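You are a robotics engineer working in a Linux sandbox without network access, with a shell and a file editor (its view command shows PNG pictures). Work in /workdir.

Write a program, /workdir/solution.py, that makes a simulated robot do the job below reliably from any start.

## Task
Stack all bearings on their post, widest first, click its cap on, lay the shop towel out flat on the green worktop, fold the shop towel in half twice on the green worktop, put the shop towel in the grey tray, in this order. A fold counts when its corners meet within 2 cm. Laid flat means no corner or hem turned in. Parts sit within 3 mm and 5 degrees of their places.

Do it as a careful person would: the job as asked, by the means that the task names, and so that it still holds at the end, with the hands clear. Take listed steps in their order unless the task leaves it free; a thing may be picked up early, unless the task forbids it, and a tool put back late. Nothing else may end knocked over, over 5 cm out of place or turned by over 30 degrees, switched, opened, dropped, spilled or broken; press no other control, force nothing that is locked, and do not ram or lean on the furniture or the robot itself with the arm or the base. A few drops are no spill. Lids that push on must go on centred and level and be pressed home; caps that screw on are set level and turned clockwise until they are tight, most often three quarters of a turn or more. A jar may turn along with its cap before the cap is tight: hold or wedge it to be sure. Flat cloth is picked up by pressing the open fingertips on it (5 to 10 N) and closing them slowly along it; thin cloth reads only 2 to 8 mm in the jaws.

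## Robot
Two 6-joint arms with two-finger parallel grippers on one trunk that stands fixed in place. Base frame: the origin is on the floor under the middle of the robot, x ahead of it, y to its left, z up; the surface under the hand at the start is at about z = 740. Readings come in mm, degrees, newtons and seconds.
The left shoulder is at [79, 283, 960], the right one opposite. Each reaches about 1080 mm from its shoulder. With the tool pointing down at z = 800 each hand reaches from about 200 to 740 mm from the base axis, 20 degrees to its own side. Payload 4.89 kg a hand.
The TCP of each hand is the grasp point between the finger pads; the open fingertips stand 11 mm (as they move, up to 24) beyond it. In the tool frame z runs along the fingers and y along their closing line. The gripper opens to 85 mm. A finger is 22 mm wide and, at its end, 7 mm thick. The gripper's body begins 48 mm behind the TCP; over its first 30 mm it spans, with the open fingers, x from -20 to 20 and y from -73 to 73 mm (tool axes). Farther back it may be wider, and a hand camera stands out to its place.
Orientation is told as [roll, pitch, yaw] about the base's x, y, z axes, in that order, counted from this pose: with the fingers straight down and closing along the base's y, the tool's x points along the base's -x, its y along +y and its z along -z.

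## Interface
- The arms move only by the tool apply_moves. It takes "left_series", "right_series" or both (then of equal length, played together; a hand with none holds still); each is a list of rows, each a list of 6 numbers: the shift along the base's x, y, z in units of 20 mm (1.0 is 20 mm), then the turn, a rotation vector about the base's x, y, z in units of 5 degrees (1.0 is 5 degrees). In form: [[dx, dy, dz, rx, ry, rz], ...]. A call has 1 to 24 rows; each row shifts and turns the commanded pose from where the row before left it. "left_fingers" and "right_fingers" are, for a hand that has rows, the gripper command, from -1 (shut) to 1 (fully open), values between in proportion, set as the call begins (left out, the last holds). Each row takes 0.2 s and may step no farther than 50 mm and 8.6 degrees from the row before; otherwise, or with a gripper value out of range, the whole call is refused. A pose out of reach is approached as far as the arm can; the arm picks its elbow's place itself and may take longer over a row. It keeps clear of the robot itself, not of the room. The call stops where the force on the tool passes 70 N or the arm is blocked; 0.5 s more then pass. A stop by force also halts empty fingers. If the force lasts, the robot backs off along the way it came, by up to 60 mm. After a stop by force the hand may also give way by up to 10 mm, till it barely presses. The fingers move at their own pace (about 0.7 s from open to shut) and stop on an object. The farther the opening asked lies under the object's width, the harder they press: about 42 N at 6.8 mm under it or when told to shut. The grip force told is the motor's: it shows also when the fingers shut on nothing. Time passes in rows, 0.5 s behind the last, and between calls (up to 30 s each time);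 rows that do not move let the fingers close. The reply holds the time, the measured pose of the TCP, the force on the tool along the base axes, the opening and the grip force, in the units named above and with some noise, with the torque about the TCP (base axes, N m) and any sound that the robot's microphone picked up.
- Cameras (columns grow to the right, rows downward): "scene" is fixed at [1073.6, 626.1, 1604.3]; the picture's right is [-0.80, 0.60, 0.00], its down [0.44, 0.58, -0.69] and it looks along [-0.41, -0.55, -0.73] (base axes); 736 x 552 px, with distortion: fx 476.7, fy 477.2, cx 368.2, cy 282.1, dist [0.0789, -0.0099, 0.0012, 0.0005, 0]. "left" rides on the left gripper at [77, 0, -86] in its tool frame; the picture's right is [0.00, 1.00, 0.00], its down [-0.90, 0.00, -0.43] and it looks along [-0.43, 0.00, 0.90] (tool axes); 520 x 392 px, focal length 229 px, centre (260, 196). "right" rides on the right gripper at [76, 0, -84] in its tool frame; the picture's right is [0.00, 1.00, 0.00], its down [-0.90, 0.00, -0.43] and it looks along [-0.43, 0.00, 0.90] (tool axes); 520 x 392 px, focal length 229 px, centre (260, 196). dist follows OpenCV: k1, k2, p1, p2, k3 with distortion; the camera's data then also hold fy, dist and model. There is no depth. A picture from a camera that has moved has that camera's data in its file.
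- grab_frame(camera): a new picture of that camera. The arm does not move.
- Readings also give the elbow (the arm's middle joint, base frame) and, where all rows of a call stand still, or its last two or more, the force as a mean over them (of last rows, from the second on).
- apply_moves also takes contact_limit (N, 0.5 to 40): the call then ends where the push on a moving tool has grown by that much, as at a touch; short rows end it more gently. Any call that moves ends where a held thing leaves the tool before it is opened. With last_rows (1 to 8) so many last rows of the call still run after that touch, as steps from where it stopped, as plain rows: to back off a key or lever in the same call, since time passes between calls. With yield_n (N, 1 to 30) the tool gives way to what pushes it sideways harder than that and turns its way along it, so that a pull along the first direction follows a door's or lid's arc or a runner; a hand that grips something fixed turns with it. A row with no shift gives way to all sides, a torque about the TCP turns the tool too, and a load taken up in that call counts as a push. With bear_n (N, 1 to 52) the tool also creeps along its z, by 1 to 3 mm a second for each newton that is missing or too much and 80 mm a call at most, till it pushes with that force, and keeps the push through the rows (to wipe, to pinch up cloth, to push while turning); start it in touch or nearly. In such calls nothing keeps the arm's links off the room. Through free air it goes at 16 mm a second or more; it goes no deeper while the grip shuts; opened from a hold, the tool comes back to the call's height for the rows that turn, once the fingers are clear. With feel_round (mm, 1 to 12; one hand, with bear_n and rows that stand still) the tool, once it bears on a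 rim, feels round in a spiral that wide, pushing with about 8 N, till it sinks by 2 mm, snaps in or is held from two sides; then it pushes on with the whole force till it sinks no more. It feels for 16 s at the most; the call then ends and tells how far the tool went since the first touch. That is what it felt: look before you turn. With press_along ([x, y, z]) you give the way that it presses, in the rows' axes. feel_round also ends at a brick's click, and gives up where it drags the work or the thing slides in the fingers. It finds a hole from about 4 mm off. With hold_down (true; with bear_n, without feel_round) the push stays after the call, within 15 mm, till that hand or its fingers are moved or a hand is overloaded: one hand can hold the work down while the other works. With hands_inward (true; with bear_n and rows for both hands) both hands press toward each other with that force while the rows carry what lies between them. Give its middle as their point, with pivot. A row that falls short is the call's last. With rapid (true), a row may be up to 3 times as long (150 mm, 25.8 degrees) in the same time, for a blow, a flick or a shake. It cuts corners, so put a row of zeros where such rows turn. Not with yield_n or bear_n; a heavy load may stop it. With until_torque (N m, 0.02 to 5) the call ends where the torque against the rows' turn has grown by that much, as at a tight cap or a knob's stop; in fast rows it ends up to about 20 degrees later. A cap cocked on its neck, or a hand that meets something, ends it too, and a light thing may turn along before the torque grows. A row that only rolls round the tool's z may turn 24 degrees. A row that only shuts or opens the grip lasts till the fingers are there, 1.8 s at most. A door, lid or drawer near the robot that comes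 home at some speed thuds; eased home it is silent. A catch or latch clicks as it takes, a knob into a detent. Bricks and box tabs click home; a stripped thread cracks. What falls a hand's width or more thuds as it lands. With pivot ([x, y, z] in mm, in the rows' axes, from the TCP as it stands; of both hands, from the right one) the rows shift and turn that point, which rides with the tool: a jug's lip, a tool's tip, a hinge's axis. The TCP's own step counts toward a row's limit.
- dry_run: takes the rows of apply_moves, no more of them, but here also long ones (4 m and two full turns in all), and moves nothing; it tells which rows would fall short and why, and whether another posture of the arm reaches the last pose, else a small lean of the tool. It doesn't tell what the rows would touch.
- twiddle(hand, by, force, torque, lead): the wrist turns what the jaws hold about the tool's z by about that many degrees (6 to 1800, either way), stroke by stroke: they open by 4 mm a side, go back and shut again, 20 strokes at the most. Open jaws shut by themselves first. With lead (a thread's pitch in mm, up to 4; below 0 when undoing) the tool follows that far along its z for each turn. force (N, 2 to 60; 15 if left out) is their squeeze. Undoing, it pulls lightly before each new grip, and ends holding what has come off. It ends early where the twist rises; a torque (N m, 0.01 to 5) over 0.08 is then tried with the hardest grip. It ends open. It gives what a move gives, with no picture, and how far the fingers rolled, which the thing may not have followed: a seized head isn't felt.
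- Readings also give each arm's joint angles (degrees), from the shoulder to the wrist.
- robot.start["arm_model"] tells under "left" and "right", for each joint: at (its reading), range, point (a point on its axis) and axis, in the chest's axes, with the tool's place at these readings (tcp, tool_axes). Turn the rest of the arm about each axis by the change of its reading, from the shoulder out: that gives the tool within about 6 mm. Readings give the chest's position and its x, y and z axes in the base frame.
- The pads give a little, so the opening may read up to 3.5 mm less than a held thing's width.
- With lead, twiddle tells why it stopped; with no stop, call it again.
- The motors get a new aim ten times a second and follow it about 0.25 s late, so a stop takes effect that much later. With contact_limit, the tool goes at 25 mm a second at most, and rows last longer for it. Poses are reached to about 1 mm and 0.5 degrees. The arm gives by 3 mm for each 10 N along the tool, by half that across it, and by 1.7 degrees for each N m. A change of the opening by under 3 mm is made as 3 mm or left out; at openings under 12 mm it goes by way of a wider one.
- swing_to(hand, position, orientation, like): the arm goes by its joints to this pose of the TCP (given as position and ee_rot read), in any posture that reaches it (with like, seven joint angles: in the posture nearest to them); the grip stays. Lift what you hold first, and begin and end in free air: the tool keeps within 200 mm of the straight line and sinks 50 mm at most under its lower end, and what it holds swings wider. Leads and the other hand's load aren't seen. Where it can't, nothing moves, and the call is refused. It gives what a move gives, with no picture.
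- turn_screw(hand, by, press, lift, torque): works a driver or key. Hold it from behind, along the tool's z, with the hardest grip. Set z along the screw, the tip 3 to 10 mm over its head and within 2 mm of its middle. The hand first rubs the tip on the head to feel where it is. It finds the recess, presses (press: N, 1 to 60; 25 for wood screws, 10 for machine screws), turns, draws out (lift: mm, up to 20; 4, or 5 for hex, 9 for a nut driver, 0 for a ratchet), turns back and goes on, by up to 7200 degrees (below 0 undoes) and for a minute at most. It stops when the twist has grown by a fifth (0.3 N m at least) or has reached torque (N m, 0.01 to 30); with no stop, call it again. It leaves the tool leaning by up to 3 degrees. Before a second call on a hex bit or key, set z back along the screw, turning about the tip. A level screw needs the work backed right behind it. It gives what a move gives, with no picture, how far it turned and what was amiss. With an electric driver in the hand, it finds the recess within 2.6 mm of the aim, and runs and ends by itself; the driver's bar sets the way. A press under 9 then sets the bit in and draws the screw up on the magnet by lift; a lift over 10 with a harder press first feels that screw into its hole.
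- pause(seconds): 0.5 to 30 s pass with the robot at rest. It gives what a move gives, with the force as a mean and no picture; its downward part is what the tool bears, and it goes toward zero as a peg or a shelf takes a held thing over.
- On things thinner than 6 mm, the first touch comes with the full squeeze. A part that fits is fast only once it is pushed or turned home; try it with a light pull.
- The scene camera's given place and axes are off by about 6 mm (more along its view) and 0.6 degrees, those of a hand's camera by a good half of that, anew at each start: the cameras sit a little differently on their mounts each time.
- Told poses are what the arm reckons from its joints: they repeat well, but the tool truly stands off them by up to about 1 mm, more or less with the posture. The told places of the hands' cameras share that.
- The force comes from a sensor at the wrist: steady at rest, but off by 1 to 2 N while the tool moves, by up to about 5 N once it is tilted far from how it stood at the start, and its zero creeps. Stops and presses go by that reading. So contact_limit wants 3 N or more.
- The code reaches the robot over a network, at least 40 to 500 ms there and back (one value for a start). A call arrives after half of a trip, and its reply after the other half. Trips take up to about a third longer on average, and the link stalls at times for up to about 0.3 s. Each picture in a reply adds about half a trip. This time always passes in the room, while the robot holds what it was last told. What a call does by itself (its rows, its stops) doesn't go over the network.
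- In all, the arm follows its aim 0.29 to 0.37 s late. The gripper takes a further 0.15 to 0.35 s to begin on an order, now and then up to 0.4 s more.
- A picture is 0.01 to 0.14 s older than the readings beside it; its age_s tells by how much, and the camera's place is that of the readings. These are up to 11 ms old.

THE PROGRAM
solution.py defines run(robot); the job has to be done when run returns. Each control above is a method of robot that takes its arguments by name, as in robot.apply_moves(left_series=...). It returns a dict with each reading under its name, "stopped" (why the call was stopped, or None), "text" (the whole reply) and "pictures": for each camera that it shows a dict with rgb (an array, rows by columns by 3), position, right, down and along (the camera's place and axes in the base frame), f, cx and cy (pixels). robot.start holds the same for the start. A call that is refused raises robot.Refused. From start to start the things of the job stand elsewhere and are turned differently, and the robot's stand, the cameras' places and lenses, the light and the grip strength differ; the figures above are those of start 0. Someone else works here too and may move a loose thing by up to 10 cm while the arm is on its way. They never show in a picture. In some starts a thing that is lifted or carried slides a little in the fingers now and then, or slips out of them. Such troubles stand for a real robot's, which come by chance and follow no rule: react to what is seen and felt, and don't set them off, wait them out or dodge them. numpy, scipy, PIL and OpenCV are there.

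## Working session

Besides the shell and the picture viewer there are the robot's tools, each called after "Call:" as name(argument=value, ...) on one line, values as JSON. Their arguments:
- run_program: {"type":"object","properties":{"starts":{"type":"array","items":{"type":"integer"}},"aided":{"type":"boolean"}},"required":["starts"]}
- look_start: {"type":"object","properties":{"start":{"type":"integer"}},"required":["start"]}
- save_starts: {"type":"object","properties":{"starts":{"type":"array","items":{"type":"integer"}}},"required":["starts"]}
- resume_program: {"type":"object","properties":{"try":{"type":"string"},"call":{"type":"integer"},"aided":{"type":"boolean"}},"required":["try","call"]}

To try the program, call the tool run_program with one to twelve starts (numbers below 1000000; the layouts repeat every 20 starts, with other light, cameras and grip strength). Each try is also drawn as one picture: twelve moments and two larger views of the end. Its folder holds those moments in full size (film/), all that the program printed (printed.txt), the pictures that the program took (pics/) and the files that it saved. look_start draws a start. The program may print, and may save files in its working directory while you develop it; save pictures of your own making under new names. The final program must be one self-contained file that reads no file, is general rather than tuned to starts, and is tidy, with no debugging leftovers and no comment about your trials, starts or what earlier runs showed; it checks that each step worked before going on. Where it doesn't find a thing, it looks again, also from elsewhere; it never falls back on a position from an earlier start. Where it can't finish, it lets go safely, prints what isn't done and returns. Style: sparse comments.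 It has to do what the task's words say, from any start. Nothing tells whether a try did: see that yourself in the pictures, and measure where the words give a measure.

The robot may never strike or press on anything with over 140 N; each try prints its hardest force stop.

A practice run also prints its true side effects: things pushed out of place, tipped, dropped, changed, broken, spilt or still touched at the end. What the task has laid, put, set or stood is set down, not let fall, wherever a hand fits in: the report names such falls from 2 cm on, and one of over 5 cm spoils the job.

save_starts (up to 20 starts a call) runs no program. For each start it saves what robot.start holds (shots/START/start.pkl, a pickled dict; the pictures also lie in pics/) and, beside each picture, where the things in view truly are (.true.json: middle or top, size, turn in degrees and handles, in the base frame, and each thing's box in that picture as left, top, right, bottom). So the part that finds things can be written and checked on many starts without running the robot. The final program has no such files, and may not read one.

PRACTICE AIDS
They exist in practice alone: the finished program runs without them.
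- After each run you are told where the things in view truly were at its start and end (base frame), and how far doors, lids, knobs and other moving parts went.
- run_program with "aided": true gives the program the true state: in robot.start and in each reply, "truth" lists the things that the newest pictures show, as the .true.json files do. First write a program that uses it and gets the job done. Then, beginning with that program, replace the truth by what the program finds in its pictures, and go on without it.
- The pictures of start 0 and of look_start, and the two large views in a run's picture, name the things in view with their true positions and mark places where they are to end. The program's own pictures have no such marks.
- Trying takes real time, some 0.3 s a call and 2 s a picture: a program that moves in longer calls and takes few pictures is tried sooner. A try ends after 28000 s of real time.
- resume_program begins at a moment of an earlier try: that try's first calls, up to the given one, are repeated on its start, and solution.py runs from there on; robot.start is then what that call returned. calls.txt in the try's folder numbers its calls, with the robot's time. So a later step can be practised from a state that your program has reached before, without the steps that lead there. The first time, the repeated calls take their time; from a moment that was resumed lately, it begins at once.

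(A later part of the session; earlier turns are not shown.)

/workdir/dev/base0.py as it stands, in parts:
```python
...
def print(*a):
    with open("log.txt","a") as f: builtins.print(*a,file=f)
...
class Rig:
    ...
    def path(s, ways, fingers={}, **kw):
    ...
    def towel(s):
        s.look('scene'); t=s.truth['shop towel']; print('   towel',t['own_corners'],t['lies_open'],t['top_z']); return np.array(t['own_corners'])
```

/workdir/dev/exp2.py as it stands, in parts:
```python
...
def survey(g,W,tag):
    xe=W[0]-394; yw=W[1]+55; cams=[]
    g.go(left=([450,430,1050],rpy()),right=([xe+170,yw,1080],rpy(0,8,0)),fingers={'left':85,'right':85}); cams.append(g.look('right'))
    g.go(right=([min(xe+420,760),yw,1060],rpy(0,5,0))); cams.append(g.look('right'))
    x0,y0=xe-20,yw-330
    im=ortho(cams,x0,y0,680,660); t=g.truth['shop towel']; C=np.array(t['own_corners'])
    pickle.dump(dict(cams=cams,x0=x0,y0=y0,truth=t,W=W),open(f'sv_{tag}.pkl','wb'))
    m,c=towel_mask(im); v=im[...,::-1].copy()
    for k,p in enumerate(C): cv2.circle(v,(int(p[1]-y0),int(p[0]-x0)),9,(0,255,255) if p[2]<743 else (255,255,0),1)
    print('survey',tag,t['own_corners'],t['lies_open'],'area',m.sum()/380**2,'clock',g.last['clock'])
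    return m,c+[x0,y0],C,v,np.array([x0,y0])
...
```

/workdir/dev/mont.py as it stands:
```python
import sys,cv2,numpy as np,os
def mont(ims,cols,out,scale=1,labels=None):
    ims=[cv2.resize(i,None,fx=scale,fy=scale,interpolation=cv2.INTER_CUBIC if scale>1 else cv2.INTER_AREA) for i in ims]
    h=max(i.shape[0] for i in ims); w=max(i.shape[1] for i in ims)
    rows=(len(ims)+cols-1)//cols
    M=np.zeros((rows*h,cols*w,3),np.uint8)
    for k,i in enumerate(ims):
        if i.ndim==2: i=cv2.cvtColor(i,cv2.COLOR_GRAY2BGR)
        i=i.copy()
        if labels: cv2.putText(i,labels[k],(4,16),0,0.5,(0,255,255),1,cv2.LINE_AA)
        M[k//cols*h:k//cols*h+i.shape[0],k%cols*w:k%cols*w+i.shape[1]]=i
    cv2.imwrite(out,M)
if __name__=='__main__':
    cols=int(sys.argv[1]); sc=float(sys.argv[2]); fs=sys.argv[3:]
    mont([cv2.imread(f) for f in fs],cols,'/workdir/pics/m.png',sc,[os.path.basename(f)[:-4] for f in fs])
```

View /workdir/pics/m.png

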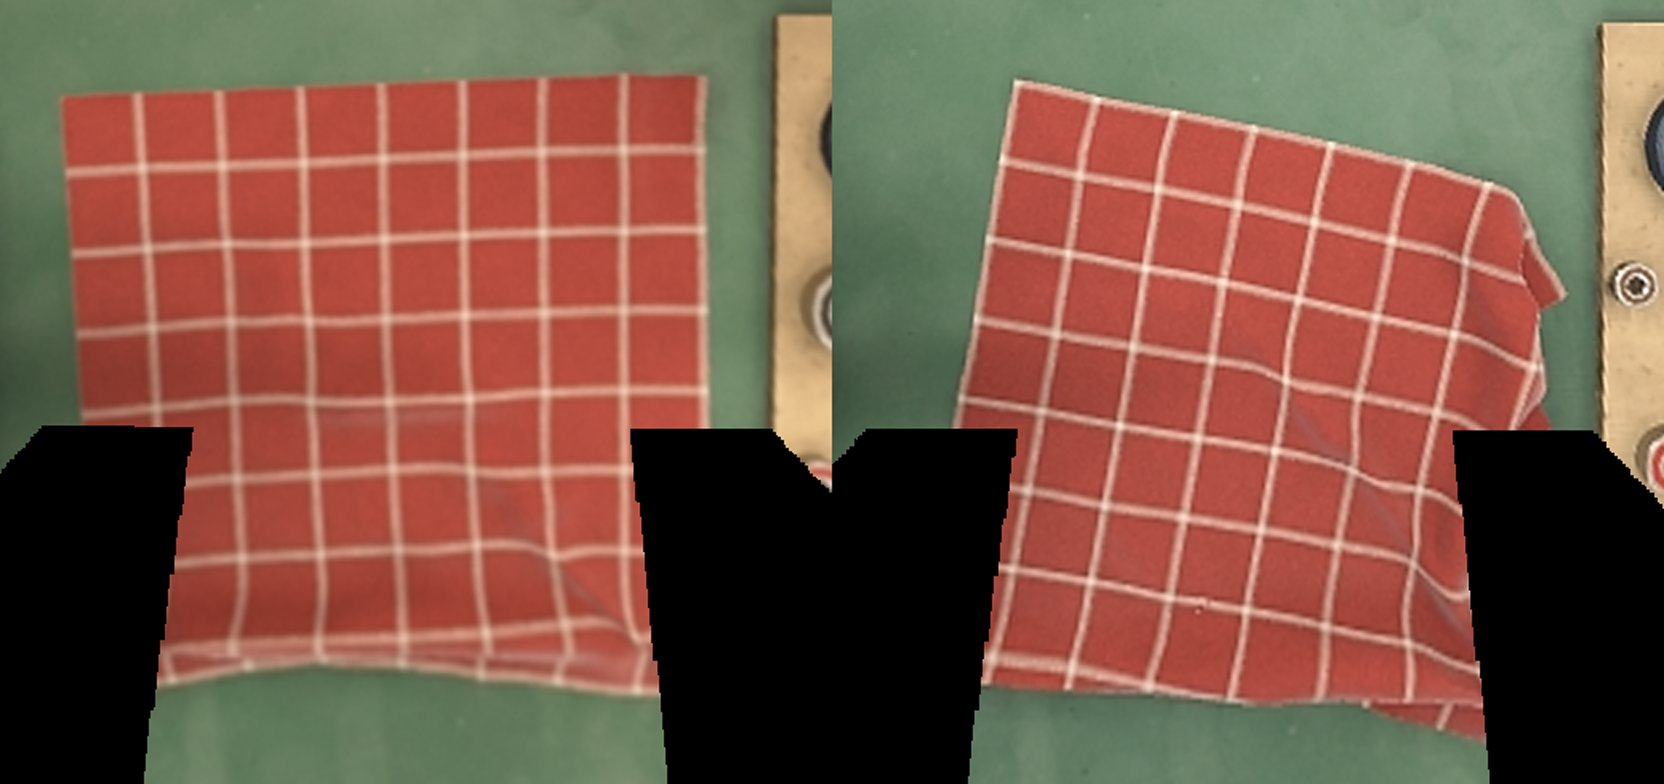

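```bash
mkdir -p /workdir/src && cd /workdir && cat > src/p0_head.py <<'EOF'
"""Stack the bearings, cap the post, then flatten, fold and put away the shop towel."""
import itertools
from types import SimpleNamespace as Item

import cv2
import numpy as np
from scipy import ndimage
from scipy.optimize import least_squares
from scipy.spatial.transform import Rotation

HANDS = ("left", "right")
SIDE = {"left": 1, "right": -1}
FINGERS_DOWN = np.diag([-1.0, 1.0, -1.0])
UP = np.array([0.0, 0.0, 1.0])


class Unfinished(Exception):
    """A step of the job cannot be completed."""


def norm(v):
    return float(np.linalg.norm(v))


def unit(v):
    return np.asarray(v, float) / max(norm(v), 1e-9)


def wrap(angle, period=360.0):
    return (angle + period / 2) % period - period / 2


def heading(v):
    return float(np.degrees(np.arctan2(v[1], v[0])))


def direction(angle):
    return np.array([np.cos(np.radians(angle)), np.sin(np.radians(angle))])


def perp(v):
    return np.array([-v[1], v[0]])


def pose(xy, z, yaw=0.0, pitch=0.0, roll=0.0):
    return np.array([xy[0], xy[1], z, roll, pitch, yaw], float)


def axes(p):
    return Rotation.from_euler("xyz", p[3:], degrees=True).as_matrix() @ FINGERS_DOWN


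def shifted(p, dx=0.0, dy=0.0, dz=0.0):
    return p + np.array([dx, dy, dz, 0, 0, 0])


def at_height(p, z):
    return shifted(p, dz=z - p[2])


def eased(n):
    t = np.arange(1, n + 1) / n
    return t - 0.7 * np.sin(2 * np.pi * t) / (2 * np.pi)


def tip_reach(opening):
    """How far the fingertips stand beyond the TCP; they swing on 57 mm links."""
    return 57 * np.sqrt(1 - (opening / 114 - 0.105) ** 2) - 32.7


EOF
cat > src/p1_rig.py <<'EOF'
class Rig:
    """The two arms, driven by absolute poses [x, y, z, roll, pitch, yaw]."""

    def __init__(self, robot):
        self.robot = robot
        self.state = robot.start
        self.mount = {hand: np.zeros(6) for hand in HANDS}

    def pose(self, hand):
        p = np.array([*self.state[hand + "_position"], *self.state[hand + "_ee_rot"]], float)
        arm = -SIDE[hand] * self.state[hand + "_joint angles"][0]
        p[5] = arm + wrap(p[5] - arm)
        return p

    def opening(self, hand):
        return self.state[hand + "_opening"]

    def force(self, hand):
        return np.array(self.state.get(hand + "_mean force", self.state[hand + "_ft_force"]), float)

    @staticmethod
    def neutral_yaw(hand, xy):
        """The yaw at which the wrist is in the middle of its travel."""
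        arm = np.asarray(xy[:2]) - (60, 420 * SIDE[hand])
        return heading(arm) + SIDE[hand] * np.degrees(np.arcsin(min(0.9, 127 / norm(arm))))

    def rows(self, ways, step, turn):
        """Rows that take each hand through its poses, all hands in step."""
        ways = {hand: [self.pose(hand), *np.atleast_2d(way)] for hand, way in ways.items()}
        rows = {hand: [] for hand in ways}
        for k in range(len(next(iter(ways.values()))) - 1):
            legs = [way[k + 1] - way[k] for way in ways.values()]
            n = int(max(np.ceil(max(norm(d[:3]) / step, 1.15 * norm(d[3:]) / turn, 1)) for d in legs))
            for hand, way in ways.items():
                points = np.linspace(way[k], way[k + 1], n + 1)
                for a, b in zip(points, points[1:]):
                    twist = Rotation.from_matrix(axes(b) @ axes(a).T).as_rotvec(degrees=True)
                    rows[hand].append([float(v) for v in (*(b[:3] - a[:3]) / 20, *twist / 5)])
        return rows

    def play(self, rows, fingers=None, **options):
        count = len(next(iter(rows.values())))
        for first in range(0, count, 24):
            call = {hand + "_series": series[first:first + 24] for hand, series in rows.items()}
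            for hand, opening in (fingers or {}).items():
                call[hand + "_fingers"] = float(np.clip(opening / 42.5 - 1, -1, 1))
            self.state = self.robot.apply_moves(**call, **options)
            dbg_move(self, rows, fingers, options)
            if self.state["stopped"]:
                return False
        return True

    def move(self, ways, fingers=None, step=48.0, turn=8.4, **options):
        """True unless the move was stopped on the way."""
        return self.play(self.rows(ways, step, turn), fingers, **options)

    def travel(self, ways, fingers=None):
        """A brisk move through free air; True if every hand got there."""
        self.move(ways, fingers, step=70.0, turn=18.0, rapid=True)
        return self.arrived(ways)

    def arrived(self, ways, within=8.0):
        return all(norm(self.pose(hand) - np.atleast_2d(way)[-1]) < within for hand, way in ways.items())

    def stay(self, hands, rows=1, fingers=None, **options):
        return self.play({hand: [[0.0] * 6] * rows for hand in hands}, fingers, **options)

    def grip(self, fingers, **options):
        return self.stay(fingers, 1, fingers, **options)

    def reaches(self, ways):
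        """Whether the arms could follow these poses, clear of each other."""
        legs = len(np.atleast_2d(next(iter(ways.values()))))
        for step, turn in ((150, 45), (300, 90), (900, 170)):
            rows = self.rows(ways, step, turn)
            if len(next(iter(rows.values()))) <= max(24, legs):
                break
        try:
            reply = self.robot.dry_run(**{hand + "_series": series for hand, series in rows.items()})
        except self.robot.Refused:
            return False
        dbg_if("fall short" in reply["text"], "   dry:", reply["text"][:170])
        return "fall short" not in reply["text"]

    def look(self, hand):
        reply = self.robot.grab_frame(camera=hand)
        dbg_truth(reply)
        return View(reply["pictures"][hand], self.pose(hand), self.opening(hand)).remounted(self.mount[hand])


EOF
cat > src/p2_view.py <<'EOF'
class View:
    """A picture from a hand camera, with the geometry to go between pixels and the base frame."""

    def __init__(self, picture, tool, opening):
        self.picture, self.tool, self.opening = picture, tool, opening
        self.rgb = np.asarray(picture["rgb"])
        self.focal = np.array([picture["f"], picture.get("fy", picture["f"])], float)
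        self.centre = np.array([picture["cx"], picture["cy"]], float) - 0.5
        self.origin = np.array(picture["position"], float)
        self.frame = np.array([picture["right"], picture["down"], picture["along"]], float)

    def remounted(self, mount):
        """The same picture for a camera shifted (mm) and turned (degrees) in its own axes."""
        view = View(self.picture, self.tool, self.opening)
        view.origin = view.origin + mount[:3] @ view.frame
        view.frame = Rotation.from_rotvec(mount[3:], degrees=True).as_matrix().T @ view.frame
        return view

    def project(self, points):
        local = (np.asarray(points, float) - self.origin) @ self.frame.T
        return self.centre + self.focal * local[..., :2] / np.maximum(local[..., 2:], 1e-3)

    def on_plane(self, pixels, z):
        flat = (np.asarray(pixels, float) - self.centre) / self.focal
        rays = np.concatenate([flat, np.ones_like(flat[..., :1])], -1) @ self.frame
        return self.origin + rays * ((z - self.origin[2]) / np.minimum(rays[..., 2:], -1e-3))

    def unobstructed(self):
        """The pixels that the open gripper does not cover."""
        mask = np.full(self.rgb.shape[:2], 255, np.uint8)
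        half = np.array([(0, 350), (-68, 350), (-66, 215), (-108, 215), (-160, 276), (-262, 294), (-262, 400)])
        outline = np.vstack([half, half[::-1] * (-1, 1)]) + (260, 0)
        cv2.fillPoly(mask, [outline.astype(np.int32)], 0)
        return mask

    def sample(self, points, image=None, mode=cv2.INTER_LINEAR):
        pixels = np.clip(self.project(points), -9, 2000).astype(np.float32)
        return cv2.remap(self.rgb if image is None else image, pixels[..., 0], pixels[..., 1], mode)


class Plan:
    """A top view of a level plane, put together from views; rows run along x, columns along y."""

    def __init__(self, views, low, high, z, scale=1.0):
        self.low, self.scale = np.array(low, float), scale
        grid = np.meshgrid(*(np.arange(a, b, scale) for a, b in zip(low, high)), indexing="ij")
        points = np.stack([*grid, np.full(grid[0].shape, float(z))], -1).astype(np.float32)
        total = np.zeros(points.shape, np.float32)
        weight = np.zeros(points.shape[:2], np.float32)
        for view in views:
            inside = np.pad(view.unobstructed()[1:-1, 1:-1], 1)
            fade = np.clip(cv2.distanceTransform(inside, cv2.DIST_L2, 3) / 12, 0, 1)
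            near = (300 / np.linalg.norm(points - view.origin, axis=-1)) ** 24
            share = (view.sample(points, fade) ** 3 * near).astype(np.float32)
            total += share[..., None] * view.sample(points, mode=cv2.INTER_CUBIC)
            weight += share
        self.seen = weight > 1e-20
        self.rgb = total / np.maximum(weight, 1e-20)[..., None]

    def place(self, cells):
        return self.low + np.asarray(cells, float) * self.scale

    def cell(self, xy):
        return (np.asarray(xy, float) - self.low) / self.scale

    def values(self, image, xy):
        cells = self.cell(xy)
        return ndimage.map_coordinates(image, [cells[..., 0], cells[..., 1]], order=1, output=float)

    def outline(self, mask):
        contours = cv2.findContours(mask.astype(np.uint8), cv2.RETR_EXTERNAL, cv2.CHAIN_APPROX_NONE)[0]
        return self.place(max(contours, key=cv2.contourArea)[:, 0, ::-1])


def chroma(rgb, blur=1.0):
    """Red against green, green against blue (both as shares of the brightness), and the brightness."""
    f = cv2.GaussianBlur(np.asarray(rgb, np.float32), (0, 0), blur)
    light = f.sum(-1) + 15
    return (f[..., 0] - f[..., 1]) / light, (f[..., 1] - f[..., 2]) / light, light / 3


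def morph(mask, operation, size):
    disc = cv2.getStructuringElement(cv2.MORPH_ELLIPSE, (int(size) | 1, int(size) | 1))
    return cv2.morphologyEx(mask.astype(np.uint8), operation, disc) > 0


def largest(mask):
    labels, count = ndimage.label(mask)
    if count == 0:
        return mask
    return labels == 1 + np.argmax(np.bincount(labels.ravel())[1:])


def rectangle(points):
    """The smallest rectangle round the points: middle, unit axes (the first nearest to x), sides."""
    centre, sides, angle = cv2.minAreaRect(np.asarray(points, np.float32))
    first = direction(wrap(angle, 90))
    if abs(first @ direction(angle)) < 0.7:
        sides = sides[::-1]
    return Item(centre=np.array(centre), axes=np.array([first, perp(first)]), sides=np.array(sides))


EOF
cat > src/p5_cloth.py <<'EOF'
TOWEL = 400.0
CHECK = 50.0
STRIPE = 5.0


class Cloth:
    """The towel's outline in a plan, and the corners that lie free on the worktop."""

    def __init__(self, plan):
        self.plan = plan
        red, yellow, _ = chroma(plan.rgb)
        core = morph((red > 0.075) & (yellow < 0.55 * red) & plan.seen, cv2.MORPH_OPEN, 5)
        core = morph(core, cv2.MORPH_CLOSE, 17)
        core = ndimage.binary_fill_holes(largest(core))
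        self.found = core.sum() > 0.04 * TOWEL ** 2
        if not self.found:
            return
        rim = morph(core, cv2.MORPH_DILATE, 15) & (red > -0.005) & plan.seen
        self.mask = ndimage.binary_fill_holes(largest(morph(core | rim, cv2.MORPH_OPEN, 3)))
        self.whole = plan.seen[morph(self.mask, cv2.MORPH_DILATE, 7)].all() and not (
            self.mask[[0, -1]].any() or self.mask[:, [0, -1]].any())
        self.points = plan.place(np.argwhere(self.mask))
        self.centre = self.points.mean(0)
        self.cover = len(self.points) / TOWEL ** 2
        self.box = rectangle(plan.outline(self.mask))
        self.edge = self.evenly(plan.outline(self.mask))
        green = cv2.GaussianBlur(plan.rgb[..., 1], (0, 0), 1.0)
        self.stripes = np.log(green + 8)
        self.corners = self.free_corners()

    @staticmethod
    def evenly(outline):
        """The outline smoothed, anticlockwise, one point a millimetre."""
        if cv2.contourArea(outline.astype(np.float32), True) < 0:
            outline = outline[::-1]
        outline = ndimage.gaussian_filter1d(outline, 1.2, axis=0, mode="wrap")
        closed = np.vstack([outline, outline[:1]])
        run = np.r_[0, np.cumsum(np.linalg.norm(np.diff(closed, axis=0), axis=1))]
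        at = np.arange(0, run[-1], 1.0)
        return np.stack([np.interp(at, run, closed[:, k]) for k in (0, 1)], 1)

    def around(self, point, radius=35):
        """The way into the cloth from a point of its outline, and the share of cloth about it."""
        near = self.points[np.linalg.norm(self.points - point, axis=1) < radius]
        return unit(near.mean(0) - point), len(near) / (np.pi * radius ** 2)

    def free_corners(self):
        edge, n = self.edge, len(self.edge)
        ahead, behind = np.roll(edge, -25, 0) - edge, np.roll(edge, 25, 0) - edge
        angle = (np.degrees(np.arctan2(behind[:, 1], behind[:, 0]) - np.arctan2(ahead[:, 1], ahead[:, 0]))) % 360
        corners = []
        for k in np.flatnonzero((angle == ndimage.minimum_filter1d(angle, 31, mode="wrap")) & (angle < 125)):
            lines, bent = [], 0.0
            for way in (1, -1):
                arm = edge[(k + way * np.arange(6, 38)) % n]
                along = np.linalg.svd(arm - arm.mean(0))[2][0]
                along = along * np.sign(along @ (arm[-1] - arm[0]))
                lines.append((arm.mean(0), along))
                bent = max(bent, float(np.std((arm - arm.mean(0)) @ perp(along))))
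            (a, u), (b, v) = lines
            skew = abs(np.degrees(np.arcsin(np.clip(u @ v, -1, 1))))
            if skew > 28 or bent > 2.5:
                continue
            tip = a + u * np.linalg.solve(np.c_[u, -v], b - a)[0]
            blunt = norm(tip - edge[k])
            match, lined = self.pattern(tip, u, v)
            quality = match - 0.008 * skew - 0.08 * bent - 0.03 * max(0.0, blunt - 3)
            corners.append(Item(tip=tip, hems=(u, v), inward=unit(u + v), kind=sum(lined) % 2, quality=quality))
        return sorted(corners, key=lambda c: -c.quality)

    def pattern(self, tip, u, v):
        """How well the checks fit a true corner here, and which of its hems carry a stripe."""
        s = np.arange(1.5, 64.0)
        patch = tip + s[:, None, None] * u + s[None, :, None] * v
        valid = self.plan.values(self.mask.astype(np.float32), patch) > 0.99
        if valid.mean() < 0.5:
            return 0.0, (0, 0)
        seen = self.plan.values(self.stripes, patch)
        seen = seen - ndimage.gaussian_filter(seen * valid, 9) / (ndimage.gaussian_filter(valid * 1.0, 9) + 1e-6)
        seen = seen[valid] - seen[valid].mean()
        best = (0.0, (0, 0))
        for lined in itertools.product((0, 1), repeat=2):
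            for slack in itertools.product((-2.0, 0.0, 2.0), repeat=2):
                bands = []
                for has, off in zip(lined, slack):
                    middles = (STRIPE / 2 + 0.5, CHECK + STRIPE / 2 + off) if has else (CHECK - STRIPE / 2 + off,)
                    bands.append(sum(np.exp(-0.5 * ((s - m) / 2.6) ** 2) for m in middles))
                model = np.maximum(bands[0][:, None], bands[1][None, :])[valid]
                best = max(best, (float(unit(model - model.mean()) @ unit(seen)), lined))
        return best


EOF
cat > dev/dbg.py <<'EOF'
import builtins, pickle, time
import numpy as _np
_np.set_printoptions(precision=1, suppress=True, linewidth=220)
TRUTH = {}
def dbg(*a):
    with open("log.txt", "a") as f: builtins.print(*[round(float(x), 2) if isinstance(x, (float, _np.floating)) else x for x in a], file=f)
def dbg_if(c, *a):
    if c: dbg(*a)
def dbg_truth(r):
    t = r.get('truth') or []
    if isinstance(t, dict): t = t['things']
    for x in t: TRUTH[x['name']] = x
def dbg_towel(tag=''):
    t = TRUTH.get('shop towel')
    if t: dbg('   TRUE', tag, [[int(v) for v in c] for c in t['own_corners']], t['lies_open'], t['top_z'])
def dbg_move(rig, rows, fingers, options):
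    s = rig.state
    dbg('      mv', s['clock'], len(next(iter(rows.values()))), {k[0]: round(float(v)) for k, v in (fingers or {}).items()} or '', {k: v for k, v in options.items() if k != 'rapid'} or '',
        *[f"|{h[0]} {rig.pose(h)} F{rig.force(h)} o{s[h+'_opening']}/{s[h+'_finger_force']:.0f}" for h in rows], (s['stopped'] or '')[:110], *[f'{k}={v}' for k, v in s.items() if 'sound' in k or 'heard' in k])
_COUNT = {}
def dbg_save(tag, obj):
    _COUNT[tag] = _COUNT.get(tag, -1) + 1
    with open(f'{tag}_{_COUNT[tag]:02d}.pkl', 'wb') as f: pickle.dump((obj, dict(TRUTH)), f)
def dbg_views(tag, views, **extra):
    dbg_save(tag, dict(views=[(v.picture, v.tool, v.opening) for v in views], **extra))
def dbg_image(tag, rgb):
    import cv2
    _COUNT['i' + tag] = _COUNT.get('i' + tag, -1) + 1
    cv2.imwrite(f"{tag}_{_COUNT['i'+tag]:02d}.jpg", _np.clip(rgb, 0, 255).astype('uint8')[..., ::-1])
def draw_cloth(c, marks=(), truth=None):
    import cv2
    v = _np.clip(c.plan.rgb, 0, 255).astype('uint8').copy()
    P = lambda p: tuple(int(round(x)) for x in c.plan.cell(p[:2])[::-1])
    if c.found:
        cv2.polylines(v, [_np.array([P(p) for p in c.edge])], True, (255, 255, 255), 1)
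        for k in c.corners:
            cv2.putText(v, f'{k.quality:.2f}/{k.kind}', P(k.tip + (-6, -30)), 0, 0.7, (255, 255, 0) if k.quality > 0.45 else (0, 0, 0), 2)
        cv2.putText(v, f'{c.cover:.2f} {c.box.sides[0]:.0f}x{c.box.sides[1]:.0f}', (5, v.shape[0] - 10), 0, 0.8, (255, 255, 0), 2)
    t = truth or TRUTH.get('shop towel')
    if t:
        for i, p in enumerate(t['own_corners']): cv2.circle(v, P(p), 7, (0, 255, 255) if i % 2 else (255, 0, 255), 2)
    for p in marks: cv2.circle(v, P(p), 6, (0, 0, 255), -1)
    return v
def dbg_cloth(c, marks=()):
    dbg_image('cloth', draw_cloth(c, marks))
EOF
cat > dev/load.py <<'EOF'
import glob,sys,os,re
sys.path.insert(0,'/workdir/dev')
from mont import mont
exec(open('/workdir/dev/dbg.py').read())
def dbg(*a): print(*[round(float(x), 2) if isinstance(x, (float, _np.floating)) else x for x in a])
exec(''.join(open(f).read() for f in sorted(glob.glob('/workdir/src/p*.py'))))
EOF
cat > dev/t_cloth.py <<'EOF'
exec(open('/workdir/dev/load.py').read())
ims=[]
for f in sorted(glob.glob('/workdir/runs/005*/sv_*.pkl')):
    d=pickle.load(open(f,'rb'))
    if d['truth']['centre'][1]<d['W'][1]-90 and not f.endswith('0.pkl'): continue
    t=time.time()
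    pl=Plan([View(c,None,85) for c in d['cams']],(d['x0'],d['y0']),(d['x0']+560,d['y0']+640),742)
    c=Cloth(pl); ims.append(draw_cloth(c,truth=d['truth'])[...,::-1])
print(time.time()-t)
mont(ims,6,'/workdir/pics/m.png',0.5)
EOF
python3 dev/t_cloth.py
```

```text
0.15037226676940918
```

View /workdir/pics/m.png

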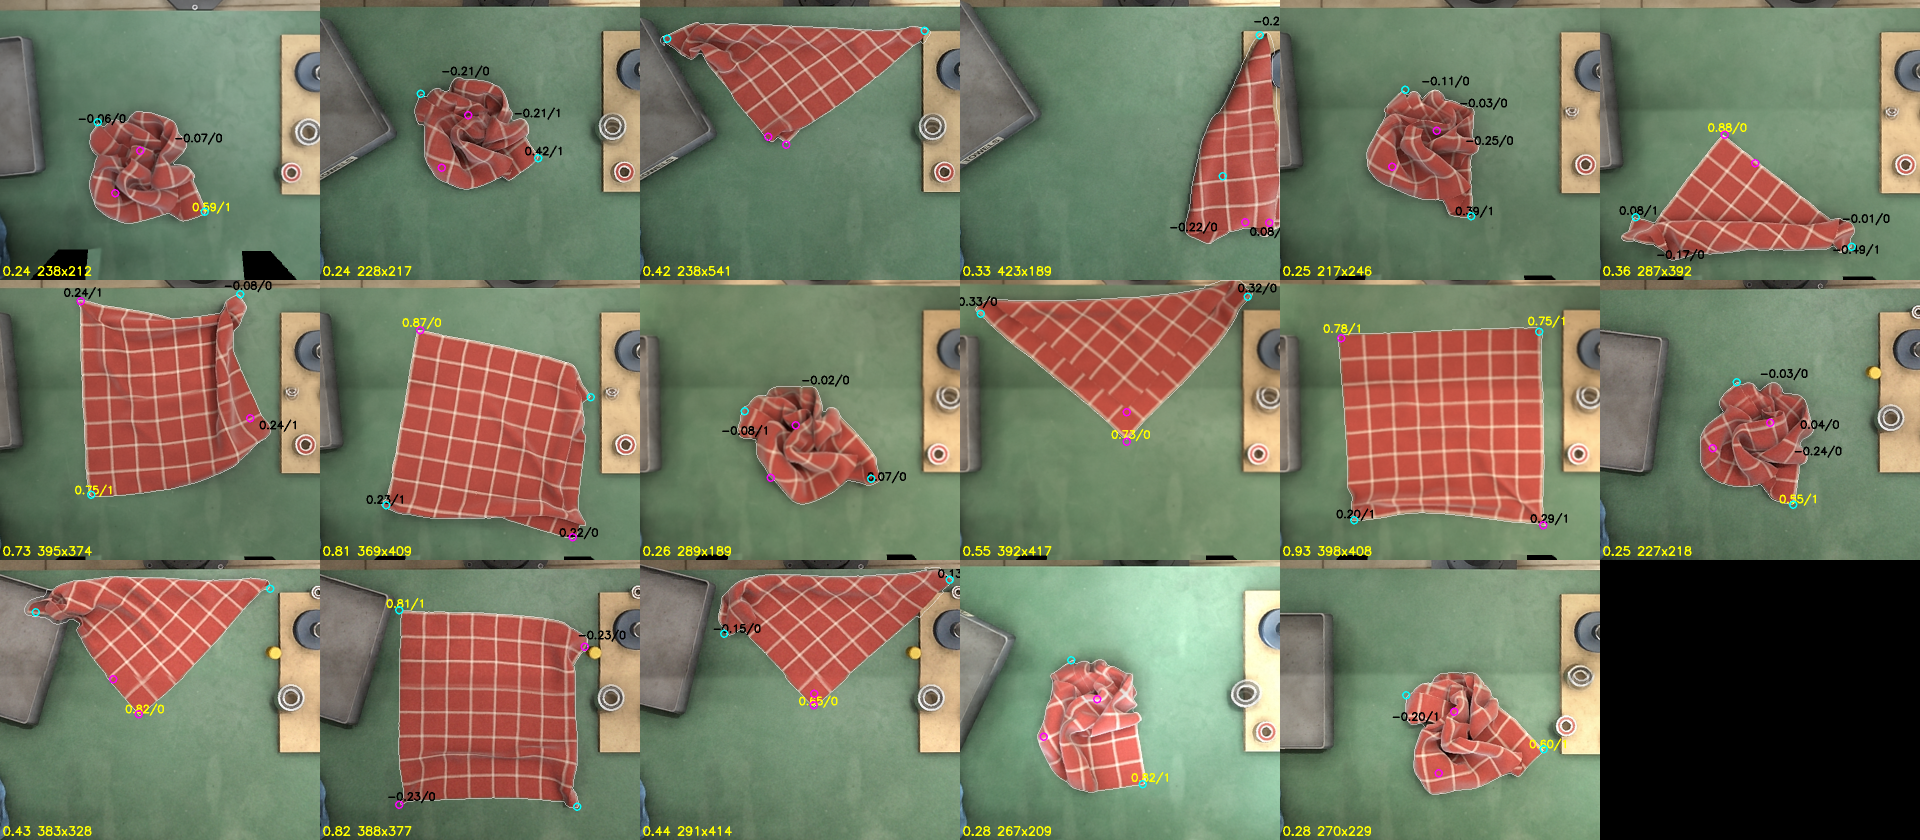

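```bash
cd /workdir && python3 - <<'EOF'
s=open('src/p5_cloth.py').read()
s=s.replace('''        green = cv2.GaussianBlur(plan.rgb[..., 1], (0, 0), 1.0)
        self.stripes = np.log(green + 8)
''','''        self.stripes = self.paleness()
''')
s=s.replace('''    @staticmethod
    def evenly(''','''    def paleness(self):
        """A mix of red and green in which towel and worktop are equally dark and the stripes stand out."""
        rgb = cv2.GaussianBlur(self.plan.rgb, (0, 0), 0.8)
        beside = morph(self.mask, cv2.MORPH_DILATE, 25) & ~self.mask & self.plan.seen
        contrast = np.median(rgb[self.mask], 0) - np.median(rgb[beside], 0)
        mix = np.clip(contrast[0] / max(-contrast[1], 1.0), 1.0, 4.0)
        return np.log(rgb[..., 0] + mix * rgb[..., 1] + 20)

    @staticmethod
    def evenly(''')
s=s.replace("middles = (STRIPE / 2 + 0.5, CHECK + STRIPE / 2 + off) if has else (CHECK - STRIPE / 2 + off,)","middles = (STRIPE / 2 + 0.5, CHECK + 2 + off) if has else (CHECK - 1 + off,)")
open('src/p5_cloth.py','w').write(s)
EOF
cat > src/p6_towel.py <<'EOF'
class TowelJob:
    """Flattens the towel, folds it twice and puts it in the tray."""

    def __init__(self, rig, bench):
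        self.rig, self.bench = rig, bench
        self.chance = np.random.default_rng(1)
        self.placed = []
        self.touch = TOP + tip_reach(0)

    def survey(self):
        rig, bench = self.rig, self.bench
        x, y = bench.spot
        rig.travel({"left": PARK["left"], "right": pose((max(x - 70, 380), y), 1090, pitch=8)}, dict.fromkeys(HANDS, 85))
        views = [rig.look("right")]
        rig.travel({"right": pose((min(x + 190, 760), y), 1070, pitch=5)})
        views.append(rig.look("right"))
        cloth = Cloth(Plan(views, (bench.front - 20, y - 330), (x + 380, y + 330), TOP + 2))
        dbg_views("survey", views, spot=bench.spot, front=bench.front)
        dbg_towel("survey")
        if not cloth.found:
            raise Unfinished("the towel is not in sight")
        dbg("survey", rig.state["clock"], cloth.cover, cloth.box.sides, [(c.tip.round(), round(c.quality, 2), c.kind) for c in cloth.corners if c.quality > 0.2])
        return cloth

    @staticmethod
    def hold(point, inward, depth=20.0, width=44.0, kind=None, worth=0.0):
        """A pinch at the towel's outline: one finger just outside it, the other pushing cloth against it."""
        return Item(point=point, inward=inward, xy=point + depth * inward, width=width, kind=kind, worth=worth)

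    def holds(self, cloth):
        """Places to take the towel by: its corners, as far as they are known, and points of its outline."""
        corners = [self.hold(c.tip, c.inward, kind=c.kind, worth=min(c.quality, 0.7) / 0.7)
                   for c in cloth.corners if c.quality > 0.36]
        for place, kind in self.placed:
            near = cloth.edge[np.linalg.norm(cloth.edge - place, axis=1) < 45]
            if len(near) and all(norm(c.point - place) > 60 for c in corners):
                point = min(near[::3], key=lambda p: cloth.around(p)[1])
                corners.append(self.hold(point, cloth.around(point)[0], 22, 50, kind, 0.6))
        others = []
        for point in cloth.edge[::20]:
            inward, share = cloth.around(point)
            if share < 0.53 and all(norm(c.point - point) > 70 for c in corners):
                others.append(self.hold(point, inward, 22, 54, worth=0.5 - share))
        return corners, others

    def pairs(self, cloth):
        """Pairs of holds, the most promising first."""
        corners, others = self.holds(cloth)
        rated = []
        for a, b in itertools.combinations(corners + others, 2):
            chord = b.xy - a.xy
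            if norm(chord) < 150:
                continue
            rating = a.worth + b.worth + min(norm(chord), 330) / 400 + 0.25 * abs(unit(chord)[1])
            if a.kind is not None and b.kind is not None:
                if a.kind == b.kind or norm(chord) > TOWEL + 10:
                    continue
                rating += 2.0 + 0.5 * unit(cloth.centre - (a.xy + b.xy) / 2)[0]
            elif a.kind is not None:
                rating += 0.8 * min(abs(unit(chord) @ perp(unit(cloth.centre - a.xy))), 0.55) / 0.55
            rated.append((rating + self.chance.normal(0, 0.05), a, b))
        return [pair[1:] for pair in sorted(rated, key=lambda r: -r[0])]

    def stance(self, hand, hold, later=0.0):
        """The pose for a pinch, turned so that the wrist also has room for a later turn."""
        middle = self.rig.neutral_yaw(hand, hold.xy) - later / 2
        yaw = middle + wrap(heading(hold.inward) + 90 - middle, 180)
        options = [pose(hold.xy, self.touch, y) for y in (yaw, yaw - 180 * np.sign(yaw - middle))]
        return [p for p in options if abs(p[5] - middle) + abs(later) / 2 < 165 and self.bench.clear(p, hold.width)]

    def assign(self, holds, later=None):
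        """Poses for taking the holds (a dict by hand), or None if the arms cannot."""
        options = [self.stance(hand, hold, (later or {}).get(hand, 0.0)) for hand, hold in holds.items()]
        for choice in itertools.product(*options):
            poses = dict(zip(holds, choice))
            if self.rig.reaches({hand: [shifted(p, dz=140), p] for hand, p in poses.items()}):
                return poses
        return None

    def pinch(self, holds, poses):
        """Presses the fingertips on the cloth and shuts them; True if every hand has cloth."""
        rig = self.rig
        if not rig.travel({hand: shifted(p, dz=140) for hand, p in poses.items()}, {h: holds[h].width for h in holds}):
            return False
        todo = dict(poses)
        for attempt in range(3):
            widths = {hand: holds[hand].width + 6 * attempt for hand in todo}
            rig.move({h: [shifted(p, dz=25), at_height(p, TOP + 6 + tip_reach(widths[h]))] for h, p in todo.items()},
                     widths, step=32)
            rig.stay(todo, 6, bear_n=8)
            rig.stay(todo, 3, dict.fromkeys(todo, 0), bear_n=8)
            rig.move({hand: shifted(p, dz=14) for hand, p in todo.items()}, dict.fromkeys(todo, 0), step=8)
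            todo = {h: shifted(p, *(4 * holds[h].inward)) for h, p in todo.items() if not self.has_cloth(h)}
            if not todo:
                return True
        return False

    def has_cloth(self, hand):
        return self.rig.opening(hand) > 0.95

    def let_go(self, hands, opening=30):
        self.rig.grip(dict.fromkeys(hands, opening))
        self.rig.move({hand: at_height(self.rig.pose(hand), max(TOP + 170, self.rig.pose(hand)[2])) for hand in hands})

    @staticmethod
    def abreast(centre, z, span, angle, yaws):
        """Poses of both hands at the ends of a chord that points from the right hand to the left."""
        return {hand: pose(centre + SIDE[hand] * span / 2 * direction(angle), z, yaws[hand]) for hand in HANDS}

    def swing(self, ways, rows):
        """Moves from pose to pose in a number of rows, starting and ending gently."""
        start = {hand: self.rig.pose(hand) for hand in ways}
        return self.rig.move({h: start[h] + eased(rows)[:, None] * (p - start[h]) for h, p in ways.items()})

    def stretch(self, limit):
        """Draws the hands apart till the cloth is taut; gives their distance."""
        rig = self.rig
        ends = {hand: rig.pose(hand) for hand in HANDS}
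        chord = (ends["left"] - ends["right"])[:2]
        extra = (limit - norm(chord)) / 2
        if extra > 2:
            rig.move({h: shifted(p, *(SIDE[h] * extra * unit(chord))) for h, p in ends.items()}, step=6, contact_limit=3.5)
        return norm((rig.pose("left") - rig.pose("right"))[:2])

    def turns(self, cloth, holds):
        """How far each wrist turns between taking the towel and laying it out."""
        chord = unit(holds["left"].xy - holds["right"].xy)
        away = -perp(chord)
        flipped = (cloth.centre - holds["left"].xy) @ away > 0
        turns = {}
        for hand, hold in holds.items():
            turns[hand] = wrap(90 - heading(chord))
            slant = wrap(heading(hold.inward) - heading(away))
            if flipped and abs(slant) < 70:
                turns[hand] -= 2 * slant
        return turns

    def spread(self, cloth):
        """Takes the towel by two points, stretches it in the air and draws it out on the worktop."""
        rig, bench = self.rig, self.bench
        for pair in self.pairs(cloth)[:12]:
            for left, right in sorted((pair, pair[::-1]), key=lambda p: -p[0].xy[1]):
                holds = {"left": left, "right": right}
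                if unit(left.xy - right.xy)[1] < -0.3:
                    continue
                turns = self.turns(cloth, holds)
                poses = self.assign(holds, turns)
                if poses:
                    break
            if poses:
                break
        else:
            return False
        dbg_cloth(cloth, [h.xy for h in holds.values()])
        dbg("spread", [(h.xy.round(), h.kind, round(h.worth, 2)) for h in holds.values()], turns)
        self.placed = []
        if not self.pinch(holds, poses):
            self.let_go(HANDS, 50)
            return True
        chord = (poses["left"] - poses["right"])[:2]
        start, angle, span = (poses["left"] + poses["right"])[:2] / 2, heading(chord), norm(chord)
        x, y = bench.spot
        aloft, high = np.array([max(x - 170, 400), y]), self.touch + TOWEL + 20
        slack = max(min(span, 300), 0.8 * span)
        path = [self.abreast(start + t * (aloft - start), self.touch + 14 + min(1.0, 0.25 + t) * (high - self.touch - 14),
                             span + t * (slack - span), angle + t * wrap(90 - angle),
                             {hand: poses[hand][5] + t * turns[hand] for hand in HANDS}) for t in np.r_[0, eased(10)]]
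        rig.move({hand: [p[hand] for p in path] for hand in HANDS})
        yaws = {hand: path[-1][hand][5] for hand in HANDS}
        span = self.stretch(1.4 * TOWEL) - 10 if all(map(self.has_cloth, HANDS)) else slack
        dbg("   taut", span)
        dbg_peek(rig, "hanging")
        end = x + TOWEL / 2 - 22
        self.swing(self.abreast(np.array([end - TOWEL - 45, y]), high, span, 90, yaws), 7)
        rig.stay(HANDS, 3)
        top, low = rig.pose("left")[:3], self.touch + RELEASE
        path = [self.abreast(np.array([top[0] + t * (end - top[0]), y]), high + min(1.0, 1.03 * t) * (low - high),
                             min(span, np.interp(t, (0.45, 0.8), (span, TOWEL + 10))), 90, yaws) for t in eased(22)]
        rig.move({hand: [p[hand] for p in path] for hand in HANDS})
        self.placed = [(rig.pose(hand)[:2] + (12, 12 * SIDE[hand]), holds[hand].kind) for hand in HANDS
                       if holds[hand].kind is not None and self.has_cloth(hand)]
        self.let_go(HANDS)
        return True

    @staticmethod
    def is_flat(cloth):
        return cloth.cover > 0.955 and sum(c.quality > 0.45 for c in cloth.corners) >= 4

    def flatten(self, tries):
        for _ in range(tries):
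            cloth = self.survey()
            if self.is_flat(cloth):
                break
            self.spread(cloth)
        else:
            cloth = self.survey()
        dbg_cloth(cloth)
        return cloth

    def halve(self, holds, centre, way):
        """Lifts the towel by the ends of its middle line, so that the halves hang together, and lays it down along way."""
        rig = self.rig
        poses = self.assign(holds)
        if not poses:
            return False
        if not self.pinch(holds, poses):
            self.let_go(poses, 50)
            return False
        middle = sum(p[:2] for p in poses.values()) / len(poses)
        drop = TOWEL / 2
        over = {hand: shifted(p, *(centre - middle)) for hand, p in poses.items()}
        self.swing({h: shifted(p, *(-(drop / 2 + 40) * way), dz=drop + 25) for h, p in over.items()}, 12)
        if len(poses) == 2:
            span = norm((rig.pose("left") - rig.pose("right"))[:2])
            dbg("   span", span, self.stretch(span + 40))
        rig.stay(poses, 3)
        dbg_peek(rig, "halved")
        self.swing({h: shifted(rig.pose(h), *((drop + 40) * way), dz=self.touch + 8 - rig.pose(h)[2]) for h in poses}, 16)
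        self.let_go(poses)
        return True


EOF
cat >> dev/dbg.py <<'EOF'
def dbg_peek(rig, tag):
    if 'truth' in rig.robot.start:
        dbg_truth(rig.robot.grab_frame(camera='scene')); dbg_towel(tag)
EOF
cat > dev/main_exp4.py <<'EOF'
TOP=740.0
PARK={"left":pose((430,470),1050),"right":pose((430,-520),1050)}
RELEASE=5
def run(robot):
    global RELEASE
    dbg(time.time()); dbg_truth(robot.start)
    rig=Rig(robot)
    RELEASE=5 if int(robot.start['left_position'][0])%2 else 22
    dbg('RELEASE',RELEASE)
    rig.travel({'left':PARK['left'],'right':pose((500,-300),1100)}); rig.look('right'); rig.look('left')
    post=np.array(TRUTH['bearing post']['centre']); W=post[:2]+(274,-350)
    tr=TRUTH['grey tray']; tc=np.array(tr.get('top',tr.get('centre')))[:2]; ty=wrap(tr['yaw'],90)
    ymax=tc[1]+130*(abs(np.cos(np.radians(ty)))+abs(np.sin(np.radians(ty))))
    def clear(p,w):
        cam=p[:3]+axes(p)@[77,0,-86]
        return norm(cam[:2]-post[:2])>45
    bench=Item(front=W[0]-394,spot=np.array([max(W[0]-394+35,350)+200,max((ymax+W[1]+285)/2,W[1]+285-240)]),clear=clear)
    job=TowelJob(rig,bench)
    cloth=job.flatten(4)
    if cloth.cover<0.88: return
    C=np.array(TRUTH['shop towel']['own_corners'])[:,:2]
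    mids=(C+np.roll(C,1,0))/2; mids=mids[np.argsort(mids[:,0])]
    u=unit(mids[3]-mids[0])
    ok=job.halve({'left':job.hold(mids[0],u,19,44),'right':job.hold(mids[3],-u,19,44)},bench.spot,perp(u))
    cloth=job.survey(); dbg_cloth(cloth)
    if not ok: return
    b=cloth.box; v=b.axes[1]
    def edge(p,d):
        e=cloth.edge[np.abs((cloth.edge-p)@perp(d))<8]; return p+d*((e-p)@d).max()
    ok=job.halve({'left':job.hold(edge(b.centre,v),-v,19,44),'right':job.hold(edge(b.centre,-v),v,21,48)},bench.spot,b.axes[0])
    cloth=job.survey(); dbg_cloth(cloth)
    if not ok: return
    b=cloth.box; u=b.axes[0]
    holds={'right':job.hold(edge(b.centre,u),-u,22,50)}
    poses=job.assign(holds)
    if poses and job.pinch(holds,poses):
        p=poses['right']; d=direction(ty); yaw=p[5]+wrap(ty-heading(u))
        job.swing({'right':shifted(p,*(-110*u),dz=260)},10); dbg_peek(rig,'carry')
        job.swing({'right':pose(tc-110*d,job.touch+260,yaw)},14)
        rig.stay(['right'],3)
        job.swing({'right':pose(tc-110*d,job.touch+200,yaw)},4)
        job.swing({'right':pose(tc+90*d,job.touch+14,yaw)},14)
        job.let_go(['right'])
        rig.travel({'right':pose(tc+(30,0),1000,0,15)},{'right':85}); rig.look('right'); dbg_towel('tray')
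    dbg(time.time())
EOF
cat > dev/build.sh <<'EOF'
#!/bin/bash
# usage: build.sh main.py  (debug build)
cd /workdir; cat dev/dbg.py src/p[0-8]*.py ${1:-src/p9_main.py} > solution.py; python3 -c "import ast;ast.parse(open('solution.py').read())"; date
EOF
chmod +x dev/build.sh; python3 dev/t_cloth.py; dev/build.sh dev/main_exp4.py
```

```text
0.14853906631469727
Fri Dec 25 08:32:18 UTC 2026
```

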